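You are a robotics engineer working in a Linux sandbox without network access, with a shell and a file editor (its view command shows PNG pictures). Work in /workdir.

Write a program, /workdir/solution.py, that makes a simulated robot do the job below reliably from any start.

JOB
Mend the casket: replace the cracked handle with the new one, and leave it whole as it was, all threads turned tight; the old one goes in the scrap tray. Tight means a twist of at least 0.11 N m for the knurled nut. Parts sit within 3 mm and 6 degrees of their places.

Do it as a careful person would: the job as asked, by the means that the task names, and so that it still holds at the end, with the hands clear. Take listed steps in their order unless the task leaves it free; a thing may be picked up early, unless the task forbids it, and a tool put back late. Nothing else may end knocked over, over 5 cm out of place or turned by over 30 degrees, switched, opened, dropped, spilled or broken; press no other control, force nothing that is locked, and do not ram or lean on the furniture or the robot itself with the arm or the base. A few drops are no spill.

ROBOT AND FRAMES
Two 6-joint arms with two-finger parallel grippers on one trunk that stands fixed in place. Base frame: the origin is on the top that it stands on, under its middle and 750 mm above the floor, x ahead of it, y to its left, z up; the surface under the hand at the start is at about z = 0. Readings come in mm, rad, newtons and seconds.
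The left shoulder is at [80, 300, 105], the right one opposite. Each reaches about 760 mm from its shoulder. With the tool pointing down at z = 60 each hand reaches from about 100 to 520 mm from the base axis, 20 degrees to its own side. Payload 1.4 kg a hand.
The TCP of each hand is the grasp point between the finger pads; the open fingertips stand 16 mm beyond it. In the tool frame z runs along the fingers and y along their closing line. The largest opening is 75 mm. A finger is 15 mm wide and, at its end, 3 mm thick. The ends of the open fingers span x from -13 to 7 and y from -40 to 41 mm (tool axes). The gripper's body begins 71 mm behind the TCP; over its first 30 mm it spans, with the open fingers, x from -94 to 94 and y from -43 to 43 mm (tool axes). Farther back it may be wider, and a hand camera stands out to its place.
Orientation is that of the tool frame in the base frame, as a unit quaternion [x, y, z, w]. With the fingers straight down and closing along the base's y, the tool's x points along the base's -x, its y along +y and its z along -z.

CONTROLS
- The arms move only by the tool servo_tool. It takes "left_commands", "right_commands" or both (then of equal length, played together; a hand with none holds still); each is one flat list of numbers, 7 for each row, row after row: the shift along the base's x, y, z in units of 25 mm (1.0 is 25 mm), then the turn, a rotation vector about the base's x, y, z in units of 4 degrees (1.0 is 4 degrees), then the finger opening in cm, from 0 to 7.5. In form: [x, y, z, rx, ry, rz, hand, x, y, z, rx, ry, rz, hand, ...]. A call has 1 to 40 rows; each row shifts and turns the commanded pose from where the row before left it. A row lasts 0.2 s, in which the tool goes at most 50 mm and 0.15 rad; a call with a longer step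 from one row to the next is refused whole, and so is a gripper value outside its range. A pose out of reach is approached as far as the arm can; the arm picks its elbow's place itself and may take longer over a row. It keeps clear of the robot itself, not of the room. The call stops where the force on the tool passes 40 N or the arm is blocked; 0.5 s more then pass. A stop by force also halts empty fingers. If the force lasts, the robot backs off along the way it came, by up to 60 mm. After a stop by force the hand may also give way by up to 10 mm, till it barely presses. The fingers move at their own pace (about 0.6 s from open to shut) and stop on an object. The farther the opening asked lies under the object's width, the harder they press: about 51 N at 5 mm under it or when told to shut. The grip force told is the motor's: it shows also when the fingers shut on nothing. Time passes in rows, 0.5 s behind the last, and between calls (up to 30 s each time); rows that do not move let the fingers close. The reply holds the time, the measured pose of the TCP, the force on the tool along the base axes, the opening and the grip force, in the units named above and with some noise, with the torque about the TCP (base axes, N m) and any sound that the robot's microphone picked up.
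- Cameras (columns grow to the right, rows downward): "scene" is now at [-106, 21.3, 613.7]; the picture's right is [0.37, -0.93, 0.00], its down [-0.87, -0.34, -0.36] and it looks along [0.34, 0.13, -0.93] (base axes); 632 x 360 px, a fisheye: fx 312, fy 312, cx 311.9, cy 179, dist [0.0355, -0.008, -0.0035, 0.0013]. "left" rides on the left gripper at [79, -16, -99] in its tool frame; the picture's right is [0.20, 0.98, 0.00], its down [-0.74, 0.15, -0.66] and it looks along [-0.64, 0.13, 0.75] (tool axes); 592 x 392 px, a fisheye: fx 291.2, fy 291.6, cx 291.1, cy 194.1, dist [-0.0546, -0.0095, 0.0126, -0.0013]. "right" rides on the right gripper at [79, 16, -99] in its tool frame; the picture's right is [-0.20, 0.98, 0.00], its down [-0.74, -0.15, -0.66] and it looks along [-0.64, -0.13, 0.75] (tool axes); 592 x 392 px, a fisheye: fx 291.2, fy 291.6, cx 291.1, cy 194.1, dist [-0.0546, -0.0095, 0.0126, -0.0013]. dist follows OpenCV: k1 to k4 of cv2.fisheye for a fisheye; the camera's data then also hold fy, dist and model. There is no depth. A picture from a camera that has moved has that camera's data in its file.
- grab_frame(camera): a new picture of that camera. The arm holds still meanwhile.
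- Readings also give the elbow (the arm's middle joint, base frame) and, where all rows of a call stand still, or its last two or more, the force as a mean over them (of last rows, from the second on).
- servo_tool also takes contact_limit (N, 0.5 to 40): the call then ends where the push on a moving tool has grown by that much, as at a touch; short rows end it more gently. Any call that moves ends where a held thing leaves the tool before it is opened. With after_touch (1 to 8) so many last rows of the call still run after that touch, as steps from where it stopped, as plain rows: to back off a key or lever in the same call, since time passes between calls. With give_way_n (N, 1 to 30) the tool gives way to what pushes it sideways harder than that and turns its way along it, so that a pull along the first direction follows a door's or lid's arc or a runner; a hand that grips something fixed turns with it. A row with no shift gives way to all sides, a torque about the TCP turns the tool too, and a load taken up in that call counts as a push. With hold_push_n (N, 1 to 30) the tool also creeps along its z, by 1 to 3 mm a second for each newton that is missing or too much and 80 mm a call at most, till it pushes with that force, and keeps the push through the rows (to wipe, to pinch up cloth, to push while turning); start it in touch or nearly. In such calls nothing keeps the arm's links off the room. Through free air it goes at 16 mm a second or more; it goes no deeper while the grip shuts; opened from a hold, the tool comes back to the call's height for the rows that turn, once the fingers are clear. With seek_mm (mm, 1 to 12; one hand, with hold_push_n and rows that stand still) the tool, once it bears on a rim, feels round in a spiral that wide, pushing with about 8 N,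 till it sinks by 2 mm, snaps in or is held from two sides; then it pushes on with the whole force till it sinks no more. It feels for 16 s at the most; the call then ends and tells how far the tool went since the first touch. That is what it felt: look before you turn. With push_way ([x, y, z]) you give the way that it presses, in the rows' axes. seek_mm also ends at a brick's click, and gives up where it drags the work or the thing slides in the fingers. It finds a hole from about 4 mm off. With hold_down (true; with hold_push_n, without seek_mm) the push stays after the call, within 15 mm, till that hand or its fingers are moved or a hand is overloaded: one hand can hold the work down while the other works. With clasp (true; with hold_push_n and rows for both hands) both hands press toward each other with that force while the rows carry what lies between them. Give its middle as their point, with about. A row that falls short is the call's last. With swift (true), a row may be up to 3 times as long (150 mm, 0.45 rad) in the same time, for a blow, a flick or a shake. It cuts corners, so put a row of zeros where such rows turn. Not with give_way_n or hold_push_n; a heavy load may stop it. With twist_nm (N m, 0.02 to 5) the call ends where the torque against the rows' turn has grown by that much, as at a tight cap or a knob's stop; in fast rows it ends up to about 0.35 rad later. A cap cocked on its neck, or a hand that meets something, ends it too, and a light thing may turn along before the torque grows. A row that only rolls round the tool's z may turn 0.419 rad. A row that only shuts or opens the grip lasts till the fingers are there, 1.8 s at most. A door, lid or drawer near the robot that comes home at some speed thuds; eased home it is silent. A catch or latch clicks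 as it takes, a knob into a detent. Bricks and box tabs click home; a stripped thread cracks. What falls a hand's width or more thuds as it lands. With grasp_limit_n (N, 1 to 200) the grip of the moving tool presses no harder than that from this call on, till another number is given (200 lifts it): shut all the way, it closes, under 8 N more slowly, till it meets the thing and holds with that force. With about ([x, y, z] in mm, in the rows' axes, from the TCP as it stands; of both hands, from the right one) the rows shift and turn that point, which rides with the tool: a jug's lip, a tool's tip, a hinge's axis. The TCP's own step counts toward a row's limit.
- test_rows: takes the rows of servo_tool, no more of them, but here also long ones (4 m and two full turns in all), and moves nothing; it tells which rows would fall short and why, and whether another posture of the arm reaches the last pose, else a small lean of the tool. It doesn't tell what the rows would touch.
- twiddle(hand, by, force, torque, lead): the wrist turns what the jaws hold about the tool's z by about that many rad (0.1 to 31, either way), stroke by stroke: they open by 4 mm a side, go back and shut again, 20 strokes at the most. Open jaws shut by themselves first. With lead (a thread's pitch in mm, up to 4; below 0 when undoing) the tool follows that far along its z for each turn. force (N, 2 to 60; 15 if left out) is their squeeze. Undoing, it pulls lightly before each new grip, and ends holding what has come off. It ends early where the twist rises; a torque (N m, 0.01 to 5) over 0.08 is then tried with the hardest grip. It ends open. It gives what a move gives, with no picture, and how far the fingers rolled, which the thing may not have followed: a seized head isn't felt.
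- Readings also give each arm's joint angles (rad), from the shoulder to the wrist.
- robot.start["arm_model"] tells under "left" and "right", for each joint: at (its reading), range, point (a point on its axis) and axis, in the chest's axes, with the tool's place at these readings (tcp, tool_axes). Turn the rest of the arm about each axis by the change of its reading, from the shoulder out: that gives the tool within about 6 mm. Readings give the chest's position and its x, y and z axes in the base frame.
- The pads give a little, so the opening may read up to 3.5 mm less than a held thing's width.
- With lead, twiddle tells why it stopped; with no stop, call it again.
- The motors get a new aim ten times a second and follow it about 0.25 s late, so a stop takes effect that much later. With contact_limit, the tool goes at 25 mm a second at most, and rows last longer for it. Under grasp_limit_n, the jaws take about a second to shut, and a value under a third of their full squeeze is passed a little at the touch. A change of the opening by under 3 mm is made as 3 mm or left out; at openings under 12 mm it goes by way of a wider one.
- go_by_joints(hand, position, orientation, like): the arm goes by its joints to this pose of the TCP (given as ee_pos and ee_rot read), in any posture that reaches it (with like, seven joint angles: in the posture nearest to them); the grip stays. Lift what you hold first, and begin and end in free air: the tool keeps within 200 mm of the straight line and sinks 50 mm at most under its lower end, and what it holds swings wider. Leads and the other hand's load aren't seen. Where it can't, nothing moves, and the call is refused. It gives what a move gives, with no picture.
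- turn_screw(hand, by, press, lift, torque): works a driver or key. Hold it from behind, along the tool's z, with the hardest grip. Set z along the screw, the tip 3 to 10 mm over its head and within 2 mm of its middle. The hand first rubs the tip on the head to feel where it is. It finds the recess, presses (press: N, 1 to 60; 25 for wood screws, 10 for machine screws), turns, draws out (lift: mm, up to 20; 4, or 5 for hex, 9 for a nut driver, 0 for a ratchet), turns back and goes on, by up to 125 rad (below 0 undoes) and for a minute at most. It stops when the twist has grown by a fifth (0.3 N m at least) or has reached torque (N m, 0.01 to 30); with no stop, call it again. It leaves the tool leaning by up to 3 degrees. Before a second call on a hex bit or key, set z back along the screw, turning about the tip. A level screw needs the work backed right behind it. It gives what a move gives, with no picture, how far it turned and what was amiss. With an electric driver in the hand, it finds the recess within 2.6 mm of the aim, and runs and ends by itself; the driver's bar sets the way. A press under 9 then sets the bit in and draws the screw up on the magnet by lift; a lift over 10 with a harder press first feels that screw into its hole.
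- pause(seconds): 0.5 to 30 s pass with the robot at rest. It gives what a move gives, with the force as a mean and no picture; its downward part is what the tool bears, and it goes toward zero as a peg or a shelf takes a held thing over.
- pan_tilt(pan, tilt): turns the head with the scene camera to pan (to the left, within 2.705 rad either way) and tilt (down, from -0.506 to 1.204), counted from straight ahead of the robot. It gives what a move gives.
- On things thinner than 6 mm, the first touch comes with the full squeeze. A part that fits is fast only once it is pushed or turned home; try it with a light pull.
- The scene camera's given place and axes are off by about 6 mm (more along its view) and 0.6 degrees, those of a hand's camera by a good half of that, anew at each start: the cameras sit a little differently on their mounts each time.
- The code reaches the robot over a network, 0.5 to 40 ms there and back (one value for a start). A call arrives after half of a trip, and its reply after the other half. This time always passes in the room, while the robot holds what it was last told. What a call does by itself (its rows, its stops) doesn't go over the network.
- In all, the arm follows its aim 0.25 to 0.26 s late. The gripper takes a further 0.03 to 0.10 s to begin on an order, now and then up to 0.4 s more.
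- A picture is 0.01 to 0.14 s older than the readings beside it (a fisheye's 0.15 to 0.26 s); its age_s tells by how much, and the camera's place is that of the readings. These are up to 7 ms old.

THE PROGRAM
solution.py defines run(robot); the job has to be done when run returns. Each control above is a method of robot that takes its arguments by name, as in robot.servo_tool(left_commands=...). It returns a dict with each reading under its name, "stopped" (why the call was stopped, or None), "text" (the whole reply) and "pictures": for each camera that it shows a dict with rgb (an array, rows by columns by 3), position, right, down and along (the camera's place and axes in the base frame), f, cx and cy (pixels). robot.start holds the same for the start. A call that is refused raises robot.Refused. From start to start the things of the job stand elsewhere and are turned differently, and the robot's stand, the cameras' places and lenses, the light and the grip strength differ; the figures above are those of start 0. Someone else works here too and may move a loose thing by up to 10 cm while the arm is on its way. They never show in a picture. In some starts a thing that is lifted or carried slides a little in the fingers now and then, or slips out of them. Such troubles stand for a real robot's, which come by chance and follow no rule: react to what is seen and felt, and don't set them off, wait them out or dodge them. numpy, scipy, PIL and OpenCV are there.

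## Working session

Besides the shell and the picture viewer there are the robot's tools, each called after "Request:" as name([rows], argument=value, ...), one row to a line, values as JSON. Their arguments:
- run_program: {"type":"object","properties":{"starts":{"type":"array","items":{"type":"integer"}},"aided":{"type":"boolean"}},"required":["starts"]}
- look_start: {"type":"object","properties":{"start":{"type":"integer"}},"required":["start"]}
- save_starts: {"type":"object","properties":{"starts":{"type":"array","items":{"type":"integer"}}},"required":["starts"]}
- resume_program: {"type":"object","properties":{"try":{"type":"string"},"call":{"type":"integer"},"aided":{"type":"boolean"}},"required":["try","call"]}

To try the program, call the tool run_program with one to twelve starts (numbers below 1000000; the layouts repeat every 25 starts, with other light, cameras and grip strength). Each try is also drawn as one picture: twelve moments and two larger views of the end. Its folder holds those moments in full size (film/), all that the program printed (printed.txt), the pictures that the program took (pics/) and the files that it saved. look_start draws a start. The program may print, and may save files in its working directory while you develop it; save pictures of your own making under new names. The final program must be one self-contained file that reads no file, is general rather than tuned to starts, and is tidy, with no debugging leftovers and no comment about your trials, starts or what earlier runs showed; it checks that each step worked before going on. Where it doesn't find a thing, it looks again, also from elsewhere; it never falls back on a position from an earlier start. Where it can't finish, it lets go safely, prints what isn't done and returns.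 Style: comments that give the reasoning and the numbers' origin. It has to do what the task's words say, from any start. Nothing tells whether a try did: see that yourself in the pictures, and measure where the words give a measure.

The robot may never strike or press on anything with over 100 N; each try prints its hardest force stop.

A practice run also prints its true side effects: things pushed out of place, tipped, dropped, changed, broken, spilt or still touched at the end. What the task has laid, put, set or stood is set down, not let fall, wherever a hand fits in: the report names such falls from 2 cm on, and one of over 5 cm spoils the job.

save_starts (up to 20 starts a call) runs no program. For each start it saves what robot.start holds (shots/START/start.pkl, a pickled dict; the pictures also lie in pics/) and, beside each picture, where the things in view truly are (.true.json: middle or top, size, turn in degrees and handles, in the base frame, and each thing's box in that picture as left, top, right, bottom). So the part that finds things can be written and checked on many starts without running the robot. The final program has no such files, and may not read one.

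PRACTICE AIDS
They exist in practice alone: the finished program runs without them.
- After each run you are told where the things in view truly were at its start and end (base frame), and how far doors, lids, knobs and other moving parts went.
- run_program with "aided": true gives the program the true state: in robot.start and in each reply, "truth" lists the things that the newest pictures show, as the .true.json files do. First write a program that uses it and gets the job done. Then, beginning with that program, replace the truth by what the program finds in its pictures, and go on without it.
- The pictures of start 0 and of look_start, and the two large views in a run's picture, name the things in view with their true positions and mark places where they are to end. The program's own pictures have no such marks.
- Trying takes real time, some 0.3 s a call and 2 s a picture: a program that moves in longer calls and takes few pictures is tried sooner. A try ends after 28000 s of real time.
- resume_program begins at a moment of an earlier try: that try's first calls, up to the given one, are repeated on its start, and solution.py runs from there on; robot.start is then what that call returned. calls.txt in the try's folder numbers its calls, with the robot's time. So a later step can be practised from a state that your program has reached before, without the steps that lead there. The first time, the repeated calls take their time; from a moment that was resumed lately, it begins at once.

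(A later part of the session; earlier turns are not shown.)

```bash
cd /workdir; sed -n 1,470p src/d_job.py
```

```text
# ---------------------------------------------------------------- the job

# How a handle is carried: the arm, its yaw at both ends, its lean and tilt, the pinch's offset along the bow, the goal.
Plan = collections.namedtuple("Plan", "arm first second lean tilt offset target")


class Disc:
    """A nut or a collar. Its places are those of the middle of its underside, in the casket's frame."""

    def __init__(self, kind, stud):
        self.kind = kind
        # Height; width as the fingers read it; radii at which the flat of its top ends; height of the pinch.
        self.height, self.width, self.face, self.bore, self.pinch = {
            "nut": (13.0, 23.6, 11.2, 4.2, 8.0), "collar": (8.0, 25.4, 12.0, 4.6, 6.5)}[kind]
        self.seat = np.array([stud * STUD_X, 0, LID + TAB + (8 if kind == "nut" else 0)])   # a nut sits on its collar
        # It waits on the lid, beside the handle: a short, low way, and the seam tells exactly where it is.
        self.shelf = np.array([stud * 50.0, 38 if kind == "nut" else -38, LID])
        self.at = self.seat.copy()

    def on_stud(self):
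        """Whether it was last seen on its stud."""
        return np.linalg.norm(self.at[:2] - self.seat[:2]) < 3 and self.at[2] > LID + 3


def handle_grip(frame, yaw, level, lean, tilt, offset):
    """The tool's pose that pinches a handle's bow, offset along yaw from its middle, and closes square to it."""
    point = place((*frame[:2], yaw), [offset, 0, level + bow(offset)[0]])
    fall = (bow(offset - 4)[0] - bow(offset + 4)[0]) / 8
    return np.r_[point, yaw - np.arctan((np.sin(lean) + fall * np.cos(lean)) * np.tan(tilt)), lean, tilt]


class Job:
    """What is known of the things, and the steps that are done with them."""

    def __init__(self, robot):
        self.robot = robot
        self.arms = [Arm(robot, side) for side in ("left", "right")]
        self.arm = self.arms[0]    # the one at work
        self.lost = True           # whether the casket has to be looked for
        self.things = {}           # frames of the tray and the handles
        self.shift = np.zeros(3)   # from the head's idea of the base frame to the working arm's
        self.nuts, self.collars = ([Disc(kind, stud) for stud in (1, -1)] for kind in ("nut", "collar"))
        self.held = None           # origin and axes of what is in the fingers, from the pinch point in the tool's axes
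        self.rest = None           # a pose at which that could be laid down
        self.view = None           # the last picture of the lid
        self.drawn = False         # whether the new handle has been drawn to a handier place
        self.trail = np.zeros(3)   # how far the arm stays behind when it swings round a nut

    # ------------------------------------------------------------ getting about

    @property
    def tracker(self):
        """The working arm's tracker."""
        return self.arm.tracker

    def lid(self, point):
        """A point of the casket's frame, in the base frame."""
        return place(self.tracker.casket, point)

    def leaning(self, pose, arm=None):
        """The pose, with the fingers leaning away from the arm's foot by as much as the wrist needs."""
        arm, pose = arm or self.arm, np.array(pose, float)
        out = arm.bearing(pose) - pose[3]
        for extra in np.arange(0, 0.8, 0.05):
            leaning = pose + np.r_[0, 0, 0, 0, np.cos(out), np.sin(out)] * extra
            if arm.room(leaning) > 0.06:   # room for a joint's aim to lead it
                return leaning
        raise Trouble(f"{np.round(pose[:3])} is out of the {arm.side} arm's reach")

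    def aloft(self, pose, height, arm=None):
        """The pose raised to a height; within 165 mm of the arm's foot the wrist would have no room up there."""
        foot = (arm or self.arm).points[0, :2]
        radius = np.linalg.norm(pose[:2] - foot)
        return self.leaning(np.r_[foot + (pose[:2] - foot) * max(165 / radius, 1), height, pose[3:]], arm)

    def rise(self, height=HOVER):
        """Lifts the hand to a height, straight up for the first 30 mm, where the fingers stand between things."""
        pose = self.arm.pose()
        if pose[2] < height - 6:
            free = self.leaning(pose + [0, 0, min(height - pose[2], 30), 0, 0, 0])
            self.arm.move(free, self.aloft(pose, height), step=15)

    def travel(self, pose, opening=None, height=HOVER):
        """Goes up, across and down to a pose."""
        self.rise(height)
        above = [self.aloft(pose, height)] if pose[2] < height - 6 else []
        self.arm.move(*above, self.leaning(pose), opening=opening)

    def park(self, arm):
        """Takes a hand out to its own side, clear of the work and of the head's view."""
        pose, side = arm.pose(), np.sign(arm.points[0, 1])
        away = np.r_[arm.points[0, :2] + [230, 110 * side], 170, 0.45 * side, 0.2, 0]
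        if np.linalg.norm(away[:3] - pose[:3]) > 25:
            arm.move(self.leaning(np.r_[pose[:2], max(pose[2], OUTLOOK), pose[3:]], arm), away)

    def clear_hands(self):
        """Takes both hands out of the way."""
        for arm in self.arms:
            self.park(arm)

    def use(self, arm, casket=None):
        """Changes hands, or starts afresh from a rough frame of the casket.

        The lid, seen from two sides, tells the arm's offsets. With them each arm has an idea of the base frame
        of its own, which is consistent but may lie a few cm aside; all known places are shifted alike.
        """
        if arm is self.arm and casket is None:
            return
        casket = self.tracker.casket.copy() if casket is None else casket
        if arm is not self.arm:
            self.park(self.arm)
        self.arm, self.lost = arm, True
        self.tracker.guess(casket)
        for turn in (0.5, -0.5):
            foot, bearing = arm.points[0, :2], arm.bearing(self.tracker.casket)
            radius = min(np.linalg.norm(self.tracker.casket[:2] - foot), 420)   # farther out the hand must lean much
            self.travel(np.r_[place((*foot, bearing), [radius, 0, OUTLOOK]), bearing + turn, 0, 0], OPEN)
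            self.fix()
        shift = np.r_[self.tracker.casket[:2] - casket[:2], 0]
        self.things = {name: frame + shift for name, frame in self.things.items()}
        self.shift, self.lost = self.shift + shift, False

    def nearer(self, point):
        """The left arm works, unless a point is both beyond its easy reach of 470 mm and nearer to the right one."""
        left, right = (np.linalg.norm(point[:2] - arm.points[0, :2]) for arm in self.arms)
        return self.arms[int(left > max(right, 470))]

    def heights(self, points, but=None):
        """How high the tray, the casket and what is on it stand under these points, with some room to spare."""
        p = local(self.tracker.casket, points)
        z, width, depth = bow(p[:, 0])
        top = np.where(box_distance(p, *CASKET) < 2, LID, -10)
        if "tray" in self.things:
            on_rim = np.abs(box_distance(local(self.things["tray"], points), *TRAY[:2])) < 10
            top = np.where(on_rim, TRAY[2] + 8, top)
        top = np.where((np.abs(p[:, 1]) < width + 2) & (np.abs(p[:, 0]) < 62), LID + z + depth, top)
        top = np.where(np.hypot(np.abs(p[:, 0]) - STUD_X, p[:, 1]) < 5, STUD_TOP, top)
        for disc in self.nuts + self.collars:
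            if disc is not but:
                near = np.linalg.norm(p[:, :2] - disc.at[:2], axis=1) < 15.5
                top = np.where(near, np.maximum(top, disc.at[2] + disc.height), top)
        return top

    def fouls(self, arm, pose, opening, but=None):
        """How deep the fingers or the gripper's body would stand in the casket or in what is on it."""
        body = np.mgrid[-94:95:47, -43:44:43, 0:1].reshape(3, -1).T - (71 + PINCH) * UP   # its face, as described
        points = np.vstack([*arm.fingers(opening), body]) @ tool_axes(*pose[3:]).T + pose[:3]
        return max((self.heights(points, but) - points[:, 2]).max(), 0)

    # ------------------------------------------------------------ seeing

    def survey(self, thing):
        """Looks for a thing with the head's camera, and notes where the tray and the new handle are as well."""
        self.clear_hands()
        # First where the left arm reaches with ease, then to both sides and as far as either arm could get.
        for pan, span in ((0.0, (200, 360)), (0.6, (250, 480)), (-0.6, (250, 480))):
            self.robot.pan_tilt(pan=pan, tilt=1.2)
            self.robot.pause(seconds=0.5)
            view = View(self.robot.grab_frame(camera="scene")["pictures"]["scene"])
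            frames = {name: spot(view, name, (280, 110), span) for name in {thing, "tray", "new handle"}}
            note("survey", frames)  #D
            if frames[thing] is not None:
                self.things.update({name: frame + self.shift for name, frame in frames.items() if frame is not None})
                return self.things[thing]
        raise Trouble(f"the {thing} is nowhere to be seen")

    def fix(self, needed=True):
        """Takes a picture that tells where the hand is over the lid; beside the casket it may not show the lid."""
        self.view = self.arm.look()
        found = self.tracker.update(self.view)
        report(self, None, found)  #D
        if needed and not found:
            self.lost = True
            raise Trouble("the casket is not where it was")

    def find_eyes(self):
        """Finds out how the cameras sit on the hands."""
        for arm in self.arms:
            reply = self.robot.start
            for _ in range(4):
                arm.eye = arm.eye or find_eye(View(reply["pictures"][arm.side]), arm.side, reply)
                if arm.eye:
                    break
                # The fingers may stand out better against another ground.
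                arm.move(arm.pose() + [-30, 0, 0, 0.3, 0, 0], opening=OPEN)
                reply = {**self.robot.pause(seconds=0.5), **self.robot.grab_frame(camera=arm.side)}
            else:
                raise Trouble(f"the {arm.side} hand's camera doesn't show its fingers")

    def find_casket(self):
        """Finds the casket with the head's camera, and then exactly with a hand's."""
        known = self.tracker.casket.copy()
        frame = self.survey("casket")
        self.find_eyes()
        # Both ends of the casket look alike; they keep the names that they were first given.
        self.use(self.nearer(frame), np.r_[frame[:2], known[2] + align(frame[2] - known[2])])

    def over(self, point, yaw, lean):
        """Brings the fingers, ajar, above a point of the casket's frame; a picture checks that."""
        for _ in range(3):
            self.travel(np.r_[self.lid([*point[:2], HOVER]), yaw, lean, 0], AJAR)
            self.fix(box_distance(point, *CASKET) < 2)
            if np.linalg.norm(self.arm.frame()[0][:2] - self.lid(point)[:2]) < 8:
                return

    def sightings(self, disc, guess, span, need):
        """The places near a guess at which the last picture shows a disc's like, but for those of the others."""
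        def towards(at, height):
            ray = self.lid(at) + height * UP - self.view.pos
            return ray / np.linalg.norm(ray)

        others = [towards(other.at, other.height) for other in self.nuts + self.collars
                  if other is not disc and other.kind == disc.kind]
        places = [local(self.tracker.casket, at) for at in find_discs(self.view, disc, self.lid(guess), span, need)]
        note("sight", disc.kind, np.array(places[:4]).ravel(), find_discs.score)  #D
        return [at for at in places if all(np.linalg.norm(towards(at, disc.height) - other) > 0.04 for other in others)]

    def sight(self, disc, guess, span, need=0.18):
        """Looks in the last picture for a disc near a place of the casket's frame, and notes where it is.

        Where it is known to be, half of the score that it has between the fingers will do.
        """
        for at in self.sightings(disc, guess, span, need):
            if guess[2] > LID + 3:
                # On its stud it can only be higher or lower: where the line of sight passes the stud.
                ray = at + disc.height * UP - local(self.tracker.casket, self.view.pos)
                at = at + ray * ((disc.seat - at)[:2] @ ray[:2]) / (ray[:2] @ ray[:2])
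                note("on stud", at)  #D
                if np.linalg.norm(at[:2] - disc.seat[:2]) > 2.5 or at[2] < disc.seat[2] - 3:
                    continue
            disc.at = at
            return True
        return False

    def guesses(self, disc):
        """Where a disc may be: where it was last, on its stud, and where pictures from all round show its like."""
        yield disc.at.copy()
        yield disc.seat + 4 * UP
        centre = self.lid([0, 0, 0])
        bearing = self.arm.bearing(centre)
        for ahead, aside, turn in ((-40, 0, 0), (20, 90, -0.6), (20, -90, 0.6), (90, 0, 0), (-100, 0, 0.5)):
            try:
                self.travel(np.r_[place((*centre[:2], bearing), [ahead, aside, 150]), bearing + turn, 0, 0], OPEN)
            except Trouble:
                continue
            self.fix(False)
            # Here most of the full score is asked, lest a handle's end or a spare part be taken for it.
            on_lid = [at for at in self.sightings(disc, LID * UP, 115, 0.48) if box_distance(at, *CASKET) < 0]
            beside = [at for at in self.sightings(disc, 0 * UP, 230, 0.48) if 10 < box_distance(at, *CASKET) < 130]
            yield from on_lid[:2] + beside[:2]

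    def locate(self, disc):
        """Finds a disc, and leaves the hand above it."""
        self.use(self.nearer(self.tracker.casket))
        for guess in self.guesses(disc):
            if np.linalg.norm(self.lid(guess)[:2] - self.arm.points[0, :2]) < 540:   # the reach of leaning fingers
                self.over(guess, *self.stance(disc, [guess]))
                if self.sight(disc, guess, 9, 0.26):
                    return
        raise Trouble(f"a {disc.kind} is nowhere to be seen")

    def glance(self, thing):
        """Measures the tray or a handle near its last known place in a new picture; None if it doesn't show there."""
        view = self.arm.look()
        for level in (0,) if thing == "tray" else (LID, 0):
            found = measure(view, thing, self.things[thing], level)
            if found is not None and (level == 0 or box_distance(local(self.tracker.casket, found[:3]), *CASKET) < -15):
                self.things[thing] = found[:3]
                return found
        return None

    def find(self, thing, vantages):
        """Measures the tray or a handle from the first of the poses vantages(frame) that shows it well."""
        for afresh in (False, True):
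            if afresh or thing not in self.things:
                self.rise(OUTLOOK)
                self.survey(thing)
            for pose in vantages(self.things[thing]):
                self.travel(pose, OPEN if self.held is None else None, CRUISE)
                found = self.glance(thing)
                if found is not None:
                    return found
        raise Trouble(f"the {thing} can't be made out")

    def behind(self, frame):
        """Poses from which an empty hand sees all of a thing on the bench: the picture ends 79 mm behind the pinch."""
        foot = self.arm.points[0, :2]
        radius = np.clip(np.linalg.norm(frame[:2] - foot) - 60, 110, 400)
        for turn, aside in ((0, 0), (0.5, -0.15), (-0.5, 0.15)):
            bearing = self.arm.bearing(frame) + aside
            yield np.r_[place((*foot, bearing), [radius, 0, OUTLOOK]), bearing + turn, 0, 0]

    # ------------------------------------------------------------ holding

    def reach_down(self, pose):
        """Comes down slowly to a pose among the things."""
        self.arm.move(pose, step=8)
        self.arm.settle(pose, 2.0)

    def shut(self, width, force=200):
        """Closes the fingers on a thing that they should find this wide."""
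        self.arm.grip(0, force)
        self.check_grip(width)

    def check_grip(self, width):
        """Makes sure that the fingers hold a thing of this width; a collar and a nut differ by 1.8 mm."""
        if abs(self.arm.width - width) > 1.8:
            raise Trouble(f"the fingers are {self.arm.width:.0f} mm apart, not {width:.0f}")

    def hold(self, origin, axes=np.eye(3)):
        """Notes how a thing with this pose lies in the fingers."""
        point, tool = self.arm.frame()
        self.held = tool.T @ (origin - point), tool.T @ axes

    def load(self):
        """The origin and the axes of the thing in the fingers."""
        point, tool = self.arm.frame()
        return point + tool @ self.held[0], tool @ self.held[1]

    def carrying(self, origin, turn=0.0):
        """The tool's pose that has the held thing level at origin, turned from how it is now by turn."""
        tool = spin(UP, heading(self.load()[1]) + turn) @ self.held[1].T
        return np.r_[origin - tool @ self.held[0], tool_angles(tool, self.arm.pose()[3] + turn)]

    def lift(self, height):
        """Raises the held thing straight up to a height, and makes sure of that before anything goes sideways.

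        A joint at rest may stick, which the readings tell; a part may jam and raise the casket, which a picture does.
        """
        pose = self.arm.pose()
        self.arm.move(self.leaning(pose + [0, 0, max(height - self.load()[0][2], 0), 0, 0, 0]), step=6)
        for _ in range(3):
            self.fix(box_distance(local(self.tracker.casket, pose[:3]), *STITCH) < 0)
            short = height - self.load()[0][2]
            if short < 3:
                return
            self.arm.sink(-short)
        raise Trouble("a part doesn't come free")

    def carry_off(self):
        """Takes what is in the fingers clear of the studs, to just above the place where it can rest."""
        self.lift(STUD_TOP + 14)
        self.travel(self.rest + [0, 0, 5, 0, 0, 0], height=CRUISE)

    def touch_down(self):
        """Lowers the held thing, 3 mm at a time, until it goes no farther."""
        for _ in range(40):
            if self.arm.sink(3) < 1.2:
                break
        if self.arm.width < 8:
            raise Trouble("a part has slipped out of the fingers")

    def release(self):
        """Lets go. The push is taken off first, or the fingertips would drop onto what is under them."""
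        self.arm.send([self.arm.slack()])
        self.arm.grip(np.clip(self.arm.width + 13, 36, OPEN))
        self.held = self.rest = None

    def thread(self, studs, ledge, check, past=1.6):
        """Lowers the held part so far past a ledge of the studs: their tips, or the tops of their shanks.

        A hole has 0.9 mm of play, and a part that bears on a ledge doesn't slide, for the wrist is softer than
        the friction. So it is lined up in the air, lowered with a light push, and lifted for another go if it
        stays up; later goes try a little to each side. check() renews how the part lies in the fingers.
        """
        arm, gap = self.arm, 1 + len(studs)   # a handle is never quite level, so it keeps a wider gap
        middle = np.array([np.mean(studs), 0, ledge + gap])

        def state():
            """Where the holes are, and the turn that would line them up with the studs."""
            origin, axes = self.load()
            turn = align(self.tracker.casket[2] - heading(axes)) * (len(studs) - 1)
            return origin + np.outer(studs - middle[0], axes[:, 0]), turn

        off = np.inf
        for aside in (*np.zeros((2, 3)), *circle(0.55, 0, 5)[0][[0, 2, 4, 1, 3]], *circle(0.9, 0, 4)[0]):
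            if off > 1.5 or len(studs) > 1:
                pose = self.carrying(self.lid(middle + UP), state()[1])
                arm.move(pose, step=4)
                arm.settle(pose, 3.0, 1.5)
            for _ in range(6):
                self.fix()
                check()
                holes, turn = state()
                high, way = holes[:, 2].min() - middle[2], arm.descent(holes.mean(0))
                error = self.lid(middle + aside) - holes.mean(0) + (high + gap) * way / way[2]
                note("error", error, round(turn * STUD_X, 2), holes[:, 2])  #D
                off = np.hypot(*error[:2]) + STUD_X * abs(turn)
                if abs(high) > 1.3:
                    arm.sink(high, holes.mean(0))
                elif off < 0.15 + 0.22 * len(studs):   # about as near as a nudge can get
                    break
                arm.nudge(holes.mean(0), error, turn, ledge == STUD_TOP)
            holes = state()[0]
            if off > 1.5 or np.ptp(holes[:, 2]) > 3:
                continue
            # The hole that is nearer to the shoulder comes down the least.
            nearest = min(holes, key=lambda hole: np.linalg.norm(hole - arm.points[1]))
            arm.sink(min(holes[:, 2].max(), nearest[2] + 2) - ledge + 3.0, nearest)
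            self.fix()
            check()
            holes = state()[0]
            note("ledge", ledge, "aside", aside[:2], local(self.tracker.casket, holes).ravel())  #D
            if holes[:, 2].max() < ledge - past:
                return
            arm.sink(holes[:, 2].max() - ledge - gap, holes.mean(0))
        raise Trouble("a part doesn't go onto its stud")

    # ------------------------------------------------------------ carrying nuts and collars

    def stance(self, disc, places):
        """The yaw and the least lean with which a disc can be held at these places and lifted from them."""
        arm, points = self.arm, self.lid(places) + disc.pinch * UP
        best = (np.inf,)
        for lean, turn in itertools.product(np.arange(0, 0.56, 0.07), (0, 0.3, -0.3, 0.6, -0.6, 0.9, -0.9, 1.3, -1.3)):
            yaw, cost = arm.bearing(points.mean(0)) + turn, 10 * lean + abs(turn)
            poses = [np.r_[point + 3 * lean * UP, yaw, lean, 0] for point in points]
            lifted = [np.r_[pose[:2], STUD_TOP + 18, pose[3:]] for pose in poses]
            if cost < best[0] and min(map(arm.room, poses + lifted)) > 0.1:
                # A nut on its stud stands free above all else.
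                cost += sum(self.fouls(arm, pose, AJAR, disc) for pose in poses if pose[2] < STUD_TOP - 4)
                best = min(best, (cost, yaw, lean))
        if len(best) == 1:
            raise Trouble(f"a {disc.kind} is out of reach")
        return best[1:]

    def take(self, disc, yaw, lean):
        """Grips a disc that has just been seen, and sees how it lies in the fingers."""
        if abs(self.arm.pose()[3] - yaw) > 0.1:
            self.over(disc.at, yaw, lean)
        point = self.lid(disc.at) + (disc.pinch + 3 * lean) * UP   # leaning fingers reach lower
        self.reach_down(np.r_[point, yaw, lean, 0])
        self.shut(disc.width)
        self.fix(disc.at[2] > LID - 3)
        if not self.sight(disc, disc.at, 8):
            raise Trouble(f"the {disc.kind} doesn't lie level in the fingers")
        self.hold(self.lid(disc.at))
        note("held", self.held[0])  #D

    def carry(self, disc, target, turn=0.0):
        """Lifts the held disc 8 mm clear of all that is in its way and takes it above a place of the casket's frame."""
        way = (np.linspace(self.load()[0], self.lid(target), 30)[:, None] + circle(14, 0, 12)[0]).reshape(-1, 3)
        height = max(self.heights(way, disc).max(), STUD_TOP) + 8
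        self.lift(height)
        self.check_grip(disc.width)
        self.rest, disc.at = self.carrying(self.lid(disc.shelf), turn), disc.shelf.copy()
        self.arm.move(self.carrying(np.r_[self.lid(target)[:2], height], turn), step=12)
        self.check_grip(disc.width)

    def leave(self, disc, at):
        """Sets down the held disc, which is just above a place, and checks that it stays there."""
        self.touch_down()
        self.release()
        disc.at = at.copy()
        self.fix()
        if not self.sight(disc, at, 7):
            raise Trouble(f"the {disc.kind} doesn't lie where it was put")

    def lay(self, disc, turn=0.0):
        """Carries the held disc to its place beside the handle."""
        self.carry(disc, disc.shelf, turn)
        self.fix()
        if np.linalg.norm((self.load()[0] - self.lid(disc.shelf))[:2]) > 12:
            raise Trouble(f"the {disc.kind} hasn't got to its place")
        self.arm.move(self.carrying(self.lid(disc.shelf + 3 * UP)), step=8)
        self.leave(disc, np.r_[local(self.tracker.casket, self.load()[0])[:2], LID])

    def shelve(self, disc):
```

```bash
cd /workdir; sed -n 470,930p src/d_job.py
```

```text
    def shelve(self, disc):
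        """Brings a loose disc that has just been found to its place beside the handle; False if it lies there."""
        if np.linalg.norm(disc.at - disc.shelf) < 9:
            return False
        self.take(disc, *self.stance(disc, [disc.at, disc.shelf]))
        self.lay(disc)
        return True

    def check_disc(self, disc):
        """Makes sure from the last picture that the held disc lies in the fingers as it did."""
        self.check_grip(disc.width)
        point = self.load()[0]
        found = find_discs(self.view, disc, point, 4, 0.18)
        note("in hand", found and self.arm.frame()[1].T @ (found[0] - point), find_discs.score)  #D
        if not found or np.linalg.norm(found[0] - point) > 1.5:   # more than later goes at a stud could make up for
            raise Trouble(f"the {disc.kind} has slid in the fingers")

    def put_on(self, disc):
        """Takes a disc from where it has just been found and lowers it over the tip of its stud."""
        self.take(disc, *self.stance(disc, [disc.at, disc.seat]))
        self.carry(disc, disc.seat)
        self.thread(disc.seat[:1], STUD_TOP, lambda: self.check_disc(disc))

    # ------------------------------------------------------------ the collars

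    def remove_collar(self, collar):
        """Takes a collar off its stud and lays it on the lid."""
        self.locate(collar)
        if collar.on_stud() and collar.at[2] < SHANK + 3:   # from this far a picture doesn't tell seat from ledge
            collar.at[2] = collar.seat[2] + 1
        self.shelve(collar)

    def fit_collar(self, collar):
        """Puts a collar back on its stud, right down on the handle."""
        self.locate(collar)
        if self.shelve(collar):   # found on its stud, it may hang on the ledge; so it starts from the lid again
            self.locate(collar)
        self.put_on(collar)
        # Once the shank is in the chamfer of its hole, it slides home when it is let go.
        self.thread(collar.seat[:1], SHANK, lambda: self.check_disc(collar), 0.9)
        self.leave(collar, collar.seat)
        if collar.at[2] > (collar.seat[2] + SHANK) / 2:
            raise Trouble("a collar hangs on its stud")

    # ------------------------------------------------------------ the nuts

    def sweep(self, nut):
        """The lean and the widest range of yaw for strokes at a nut."""
        point = self.lid(nut.seat + 17 * UP)   # the pinch on a nut at the top of its thread
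        lifted = self.lid([[*at[:2], STUD_TOP + 18] for at in (nut.seat, nut.shelf)])
        yaws = self.arm.bearing(point) + np.arange(-1.8, 1.81, 0.15)
        best, middle = (0,), len(yaws) // 2
        for lean in np.arange(0, 0.5, 0.07):
            free = np.array([self.arm.room([*point, yaw, lean, 0]) > 0.08 for yaw in yaws])
            if free[middle] and all(self.arm.room([*p, yaws[middle], lean, 0]) > 0.07 for p in lifted):
                low = yaws[middle - np.r_[free[middle::-1], False].argmin() + 1]
                high = yaws[middle + np.r_[free[middle:], False].argmin() - 1]
                best = max(best, (high - low - 2 * lean, lean, low, high))
        if best[0] <= 0:
            raise Trouble("a nut is out of reach")
        return best[1:]

    def at_nut(self, nut, yaw, lean):
        """The pose for turning a nut. The fingertips stay 4 mm above the collar, which must not turn along."""
        height = nut.seat[2] + 9.5 + 3 * lean + 0.8 * (nut.at[2] - nut.seat[2])
        return np.r_[self.lid([*nut.seat[:2], height]), yaw, lean, 0]

    def regrip(self, nut, yaw, lean):
        """Lets go of a nut and swings round it to a yaw. The arm trails alike each time, which is learnt."""
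        arm, pose = self.arm, self.at_nut(nut, yaw, lean)
        arm.follow([arm.q, *arm.path(arm.pose(), pose + np.r_[self.trail, 0, 0, 0], 30, 0.24)], AJAR - 3)
        self.held = None
        error = pose[:3] - arm.frame()[0]
        self.trail = np.clip(self.trail + 0.4 * error, -3, 3)
        if abs(error[2]) > 2 or np.linalg.norm(error[:2]) > 3.5:   # the soft wrist takes up less than that
            arm.settle(pose, 2, 1.2, 2)

    def turn(self, nut, start, end, lean, speed=0.24, press=0.0):
        """Grips a nut and turns it from one yaw to another, following the thread; speed is in rad a row."""
        arm = self.arm
        first = np.r_[self.lid(nut.seat)[:2], arm.pose()[2], start, lean, 0]
        height = np.clip(nut.at[2] + PITCH * (end - start) / TURN, nut.seat[2], nut.seat[2] + THREAD * PITCH)
        path = arm.path(first, first + [0, 0, height - nut.at[2] - press, end - start, 0, 0], 30, speed)
        arm.send(arm.lead([arm.q] * (arm.opening > 0) + path), 0, grasp_limit_n=GRIP)
        nut.at[2] = height
        report(self, f"turned {end - start:.2f} {nut.at[2]:.1f} z{first[2]:.1f} {self.trail}", None)  #D
        self.check_grip(nut.width)

    def turn_gently(self, nut, start, end, lean):
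        """A stroke at the top of the thread, slow and with a light push. True if the nut has left the stud even so."""
        if self.held is None:
            self.shut(nut.width, GRIP)
            self.fix()
            self.hold(self.lid(nut.at))
        self.turn(nut, start, end, lean, 0.15, 1.5)
        self.fix()
        return self.load()[0][2] > nut.at[2] + 1.5

    def gauge(self, nut):
        """How many turns a nut stands above its seat, by a picture; good to about half a turn."""
        self.fix()
        if not self.sight(nut, np.r_[nut.seat[:2], nut.at[2]], 7) or not nut.on_stud():
            raise Trouble("a nut has left its stud")
        return (nut.at[2] - nut.seat[2]) / PITCH

    def approach(self, nut, yaw, lean):
        """Brings the open fingers round a nut on its stud; gives how many turns it stands above its seat."""
        self.over(nut.seat, yaw, lean)
        self.reach_down(self.at_nut(nut, yaw, lean))
        return self.gauge(nut)

    def unscrew(self, nut):
        """Turns a nut off its stud and lays it on the lid."""
        self.locate(nut)
        if not nut.on_stud():
            self.shelve(nut)
            return
        lean, low, high = self.sweep(nut)
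        self.trail = np.zeros(3)
        done = self.approach(nut, low, lean)
        done = done if done > 1 else 0   # a nut that looks seated is
        nut.at = nut.seat + done * PITCH * UP
        # The thread is to end in the middle of the last stroke, so that a loose nut is never let go.
        left = max((THREAD - done) * TURN - (high - low) / 2, 0)
        for k in range(int(np.ceil(left / (high - low)))):
            angle = min(left, high - low)
            self.regrip(nut, low, lean)
            self.turn(nut, low, low + angle, lean)
            left -= angle
            if k % 4 == 3:   # the strokes make the casket creep
                self.fix()
        self.regrip(nut, low, lean)
        if not self.turn_gently(nut, low, high, lean):
            self.arm.sink(-4.5)   # a short pull tells whether it is off the thread
            self.fix()
            if self.load()[0][2] < nut.at[2] + 1.5:
                nut.at[2] -= PITCH
                raise Trouble("a nut is still on its thread")
        self.lay(nut, (low - high) / 2)

    def screw_on(self, nut):
        """Puts a nut on its stud, unless it is there, and turns it tight."""
        self.locate(nut)
        if not nut.on_stud() and self.shelve(nut):
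            self.locate(nut)
        lean, low, high = self.sweep(nut)
        self.trail = np.zeros(3)
        if nut.on_stud():
            left = self.approach(nut, high, lean)
        else:
            self.put_on(nut)
            self.release()
            nut.at, left = nut.seat + THREAD * PITCH * UP, THREAD
        for k in range(int((THREAD + 2.5) * TURN / (high - low))):   # the thread may take a turn or two to catch
            self.regrip(nut, high, lean)
            yaw, firm = max(high - max(left - 0.7, 0) * TURN, low), False
            if left > THREAD - 1:
                if self.turn_gently(nut, high, low, lean):
                    self.lay(nut, (high - low) / 2)
                    raise Trouble("a nut doesn't catch its thread")
            elif yaw < high:
                self.turn(nut, high, yaw, lean)
            # Close to the seat the twist is watched step by step. The joints' friction makes up to 0.11 N m of it.
            while yaw > low + 0.1 and not firm:
                self.turn(nut, yaw, max(yaw - 0.4, low), lean, 0.15)
                yaw, firm = max(yaw - 0.4, low), self.arm.moment[2] > 0.17
            left -= (high - yaw) / TURN
            if k % 4 == 3:
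                self.fix()
            if firm and self.tighten(nut, (low + high) / 2, lean):
                self.release()
                return
        raise Trouble("a nut doesn't get tight")

    def tighten(self, nut, yaw, lean):
        """Takes a fresh grip and turns until the fingers slip; True if the nut bore the twist, down on its seat."""
        self.regrip(nut, yaw + 0.4, lean)
        twists = []
        for start in yaw + 0.4 - 0.16 * np.arange(5):   # the twist swells and ebbs as the knurls pass the pads
            self.turn(nut, start, start - 0.16, lean, 0.07)
            twists.append(self.arm.moment[2])
        # 0.11 N m are tight; friction may make as much again, and the reading scatters by 0.02.
        return max(twists) > 0.26 and self.gauge(nut) < 1.2

    # ------------------------------------------------------------ planning for the handles

    def grasp_yaws(self, arm, frame, levels, lean, tilt, offset, near=0.0, within=TURN):
        """The yaws along a handle at which an arm can hold it at these levels, the roomier first."""
        ways, on_lid = [], levels[0] > LID / 2
        for flip in (0, np.pi):
            yaw = arm.bearing(frame) + wrap(frame[2] + flip - arm.bearing(frame))
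            poses = [handle_grip(frame, yaw, level, lean, tilt, offset) for level in levels]
            room = min(map(arm.room, poses)) if abs(yaw - near) <= within else 0
            # Over the studs the wrist needs room to be shaken; on the bench the casket may be in the way.
            if (room > 0.1) if on_lid else (room > 0.07 and not self.fouls(arm, poses[0], 36)):
                with contextlib.suppress(Trouble):
                    if arm.clear(self.aloft(poses[0], CRUISE, arm), poses[0]):
                        ways.append((-min(room, 0.25), abs(yaw - arm.bearing(frame)), yaw))
        return [way[2] for way in sorted(ways)]

    def plan_carry(self, source, low, targets, high, offsets, leans=(0, 0.1, 0.2, 0.3, 0.4), tilts=(0, 0.12, 0.24),
                   turn=TURN):
        """How to move a handle from a frame and its levels there to the first of the targets that will do.

        Gives a plan whose yaws are at most turn apart, or None. Upright fingers, the left hand and the first
        offsets are preferred.
        """
        options = {(abs(lean) + 2 * tilt + 0.6 * side + 0.12 * k, side, lean, sign * tilt, offset)
                   for side, lean, tilt, sign, (k, offset)
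                   in itertools.product((0, 1), leans, tilts, (1, -1), enumerate(offsets))}
        for _, side, *hold in sorted(options):
            arm = self.arms[side]
            for first, target in itertools.product(self.grasp_yaws(arm, source, low, *hold), targets):
                for second in self.grasp_yaws(arm, target, high, *hold, first, turn):
                    note("plan", side, np.array([first, second, *hold]), target)  #D
                    return Plan(arm, first, second, *hold, target)
        return None

    def plan_relay(self, found):
        """A plan that draws the new handle to a place clear of the casket and the tray, or None.

        The left arm has the most room 280 mm from its foot. Any grip will do here, as the handle is hardly lifted.
        """
        self.park(self.arm)   # so that it isn't in the other arm's way
        foot, relays = self.arms[0].points[0, :2], []
        for distance, way in itertools.product((60, 90, 120), np.arange(0, TURN, 0.3)):
            relay = np.r_[place((*found[:2], way), [distance, 0, 0])[:2], found[2]]
            edge = place(relay, rectangle(*HANDLE, 0, 12)[0])
            if min(box_distance(local(self.tracker.casket, edge), *CASKET).min(),
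                   box_distance(local(self.things["tray"], edge), *TRAY[:2]).min()) > 18:
                relays.append((abs(np.linalg.norm(relay[:2] - foot) - 280) + 0.3 * distance, *relay))
        targets = np.array(sorted(relays)).reshape(-1, 4)[:8, 1:]
        return self.plan_carry(found, (0, 8), targets, (0, 8), (0, -28, 28, -46, 46), np.arange(-0.3, 0.5, 0.15),
                               (0, 0.15, 0.3, 0.45), 0.1)

    def plan_renewal(self, found):
        """A plan for the new handle, and whether it leads to the studs rather than to a better place on the bench."""
        direct = relay = None
        if found[3] > LID / 2:   # it lies askew on the lid: set down on the bench, it is level again
            relay = self.plan_carry(found, (LID, STUD_TOP + 14), [self.things.get("free place", found)], (0, 20),
                                    (0, -28, 28))
        else:
            # Pinched 28 mm towards the camera, the nearer hole lies right under it.
            direct = self.plan_carry(found, (0, 20), [self.tracker.casket], (LID, STUD_TOP + 8), (-28,))
            if direct is None or (direct.tilt and not self.drawn):   # between tilted pads the oval bow rolls
                relay = self.plan_relay(found)
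        if relay is None and direct is None:
            raise Trouble("the new handle is out of reach")
        return relay or direct, relay is None

    # ------------------------------------------------------------ the cracked handle

    def scrap(self):
        """Lays the cracked handle in the tray. It is looked for only if an earlier go has failed to."""
        if "tray" not in self.things:
            self.survey("tray")
        if "cracked handle" in self.things:
            found = self.find("cracked handle", self.behind)
            ends = local(self.things["tray"], place(found, [[-STUD_X, 0, 0], [STUD_X, 0, 0]]))
            if box_distance(ends, *TRAY[:2]).max() < 0:
                return
            yaw = self.take_old(found[3] - 5, False)   # its level is only roughly known, but the pads are long
        else:
            self.things["cracked handle"] = self.tracker.casket.copy()
            yaw = self.take_old(LID - 1, True)
        tray = self.things["cracked handle"] = self.reach_tray(yaw)
        self.reach_down(self.carrying(np.r_[tray[:2], 8], align(tray[2] - heading(self.load()[1]))))
        self.touch_down()
        note("scrapped at", self.load()[0])  #D
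        if self.load()[0][2] > 15:   # halfway between the tray's floor and its rim
            raise Trouble("the cracked handle hasn't gone into the tray")
        self.release()
        self.rise(CRUISE)

    def take_old(self, level, on_studs):
        """Grips the cracked handle and lifts it; gives the yaw that the hand is to have at the tray."""
        lifted = level + 38   # the studs stand 22 mm high, and the handle may pitch a little
        plan = self.plan_carry(self.things["cracked handle"], (level, lifted), [self.things["tray"]], (4, 40),
                               (0, 14, 28))
        if plan is None:
            raise Trouble("the cracked handle or the tray is out of reach")
        self.use(plan.arm)
        found, hold = self.things["cracked handle"], (plan.lean, plan.tilt, plan.offset)
        self.travel(handle_grip(found, plan.first, level + 24, *hold), 44)
        if on_studs:
            self.fix()
            found = self.tracker.casket
        yaw = plan.first + align(found[2] - plan.first)
        self.reach_down(handle_grip(found, yaw, level, *hold))
        self.shut(BOW_WIDTH)
        self.hold(np.r_[found[:2], level], spin(UP, yaw))
        self.lift(lifted)
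        self.check_grip(BOW_WIDTH)
        self.rest = self.carrying(np.r_[self.things["tray"][:2], TRAY[2]], plan.second - yaw)
        return plan.second

    def reach_tray(self, yaw):
        """Brings the held handle above the tray, in line with it; gives the tray's frame as seen from there."""
        def beside(frame):
            """The handle hides the middle of the picture, so the tray is first looked at from one side."""
            frame = np.r_[frame[:2], yaw + align(frame[2] - yaw)]
            side = np.sign(local(frame, self.lid([0, 0, 0]))[1])
            return [np.r_[place(frame, [x, y * side, CRUISE + 5]), frame[2], self.rest[4:]]
                    for x, y in ((0, 75), (-40, 90), (0, -75))]

        for _ in range(3):
            tray = self.find("tray", beside)[:3]
            self.check_grip(BOW_WIDTH)
            turn = align(tray[2] - heading(self.load()[1]))
            self.travel(self.carrying(np.r_[tray[:2], TRAY[2] + 18], turn), height=CRUISE)
            frame, sides, _ = fit_tray(self.arm.look(), tray)
            self.check_grip(BOW_WIDTH)
            note("tray close", frame, sides)  #D
            if sides > FITS and np.linalg.norm(frame[:2] - tray[:2]) < 12:
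                self.things["tray"] = frame
                return frame
        raise Trouble("the tray keeps moving")

    # ------------------------------------------------------------ the new handle

    def reach_new(self):
        """Brings a hand just above the new handle; gives its frame and level, and what plan_renewal does."""
        found = self.find("new handle", self.behind)
        for _ in range(4):
            plan, direct = self.plan_renewal(found)
            if plan.arm is not self.arm:
                self.use(plan.arm)
                found = self.find("new handle", self.behind)
                continue
            # A last look from 58 mm above its ends, for it may have been moved meanwhile.
            level = found[3] + 58 - bow(plan.offset)[0]
            self.travel(handle_grip(found, plan.first, level, plan.lean, plan.tilt, plan.offset), 60, CRUISE)
            before, found = found, self.glance("new handle")
            if found is None:
                found = self.find("new handle", self.behind)
            elif np.linalg.norm(found[:2] - before[:2]) < 15 and abs(align(found[2] - plan.first)) < 0.15:
                return found, plan, direct
        raise Trouble("the new handle keeps moving")

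    def take_new(self):
        """Grips the new handle, where need be after moving it; gives the turn that lines it up with the studs."""
        for _ in range(4):
            found, plan, direct = self.reach_new()
            yaw = plan.first + align(found[2] - plan.first)
            level = min(found[3], LID - 1)   # on the lid it is only roughly known, but the pads are long
            self.arm.grip(40)
            self.reach_down(handle_grip(found, yaw, level, plan.lean, plan.tilt, plan.offset))
            self.hold(np.r_[found[:2], level], spin(UP, yaw))
            self.shut(BOW_WIDTH)
            if direct:
                self.things["free place"], self.rest = found[:3], self.carrying(self.load()[0])
                self.view = self.arm.look()
                self.check_handle(True)
                return plan.second - yaw
            self.things["new handle"] = plan.target
            if level > LID / 2:
                self.rest = self.carrying(np.r_[plan.target[:2], 12], plan.second - plan.first)
                self.carry_off()
            else:
                ends = self.load()[0] + 6 * UP, np.r_[plan.target[:2], level + 5]
                self.arm.move(*map(self.carrying, ends), step=8)
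                self.drawn = True
            self.touch_down()
            self.release()
        raise Trouble("the new handle stays out of reach")

    def check_handle(self, afresh=False):
        """Renews from the last picture how the new handle lies in the fingers, where it swings rather easily."""
        self.check_grip(BOW_WIDTH)
        pinch, (origin, axes) = self.arm.frame()[0], self.load()
        pivot, fits = axes.T @ (pinch - origin), []
        spread = [2, 1, 2, 0.04, 0.05, 0.02]   # between the pads it slides least across, and turns least about z
        for swing in (0, 0.08, -0.08, 0.16, -0.16):
            swung = axes @ spin((0, 1, 0), swing)
            fits.append(fit_handle(self.view, pinch - swung @ pivot, swung, spread, (6, 3), pivot))
            if fits[-1][2] > 0.8:
                break
        origin, axes, share = max(fits, key=lambda fit: fit[2])
        if share < FITS:
            raise Trouble("the new handle has slid in the fingers")
        slide = axes.T @ (origin - pinch) + pivot
        if not afresh and (np.abs(slide) < [1.2, 1, 3]).all():   # no more than one picture's scatter: it only swung
            origin, axes, _ = fit_handle(self.view, pinch - axes @ pivot, axes, [0.02] * 3 + spread[3:], (3,), pivot)
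        self.hold(origin, axes)
        note("in hand", self.held[0], rotvec(self.held[1] @ np.diag([-1, 1, -1])) * 57.3, round(share, 2), slide)  #D

    def renew(self):
        """Lowers the new handle over both studs."""
        self.use(self.nearer(self.tracker.casket))
        turn = self.take_new()
        arm, pose = self.arm, self.arm.pose()
        lifted = self.aloft(pose, CRUISE - 3)
        lifted[2] += 120 * np.linalg.norm(lifted[4:] - pose[4:])   # leaning farther dips the end 120 mm away
        arm.move(self.leaning(pose + [0, 0, 25, 0, 0, 0]), step=10)
        self.check_grip(BOW_WIDTH)
        arm.move(self.leaning(lifted), self.carrying(self.lid((STUD_TOP + 11) * UP), turn))
        self.fix()
        self.check_handle(True)
        studs = np.array([-STUD_X, STUD_X])
        for ledge in (STUD_TOP, SHANK):
            self.thread(studs, ledge, self.check_handle)
        arm.move(self.carrying(self.lid((LID + 1) * UP)), step=3)
        self.touch_down()
        self.release()
        self.things["new handle"] = self.tracker.casket.copy()
        self.rise()
        self.fix()
        origin, axes, share = fit_handle(self.view, self.lid(LID * UP), spin(UP, self.tracker.casket[2]),
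                                         [2, 2, 4, 0.02, 0.05, 0.02], (6, 3))
        error = origin + np.outer(studs, axes[:, 0]) - self.lid(np.c_[studs, [0, 0], [LID, LID]])
        note("seated", share, error.ravel())  #D
        # The studs now hide much of the holes. 4 mm is halfway up to their ledges.
        if share < FITS - 0.1 or np.abs(error).max() > 4:
            raise Trouble("the new handle doesn't lie flat on the lid, over its studs")

    # ------------------------------------------------------------ the whole

    def let_go(self):
        """Sets down whatever is in the fingers, at its resting place if that can be reached, and lifts them clear."""
        try:
            if self.arm.opening == 0 and self.arm.width > 8:
                if self.rest is not None and not self.lost:
                    with contextlib.suppress(Trouble):
                        self.carry_off()
                self.touch_down()
        finally:
            self.release()
            self.rise(CRUISE)

    def attempt(self, step, *parts):
        """Does a step, beginning again from a fresh look whenever it goes wrong; False if it keeps doing so."""
        for _ in range(TRIES):
            try:
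                self.arm.anchor()
                if self.lost:
                    self.find_casket()
                step(*parts)
                return True
            except Exception as trouble:   # whatever it is, the hand must not be left holding a part
                print(f"Trouble: {trouble}")
                if not isinstance(trouble, Trouble): traceback.print_exc(file=sys.stdout)  #D
            try:
                self.let_go()
            except Exception as trouble:
                print(f"Trouble in letting go: {trouble}")
        return False

    def steps(self):
        """The steps in their order: what each is called, its method and the part that it is for."""
        return [*[("unscrewing a nut", self.unscrew, nut) for nut in self.nuts],
                *[("taking off a collar", self.remove_collar, collar) for collar in self.collars[::-1]],
                ("scrapping the cracked handle", self.scrap),
                ("fitting the new handle", self.renew),
                *[("putting back a collar", self.fit_collar, collar) for collar in self.collars],
                *[("tightening a nut", self.screw_on, nut) for nut in self.nuts[::-1]]]
```

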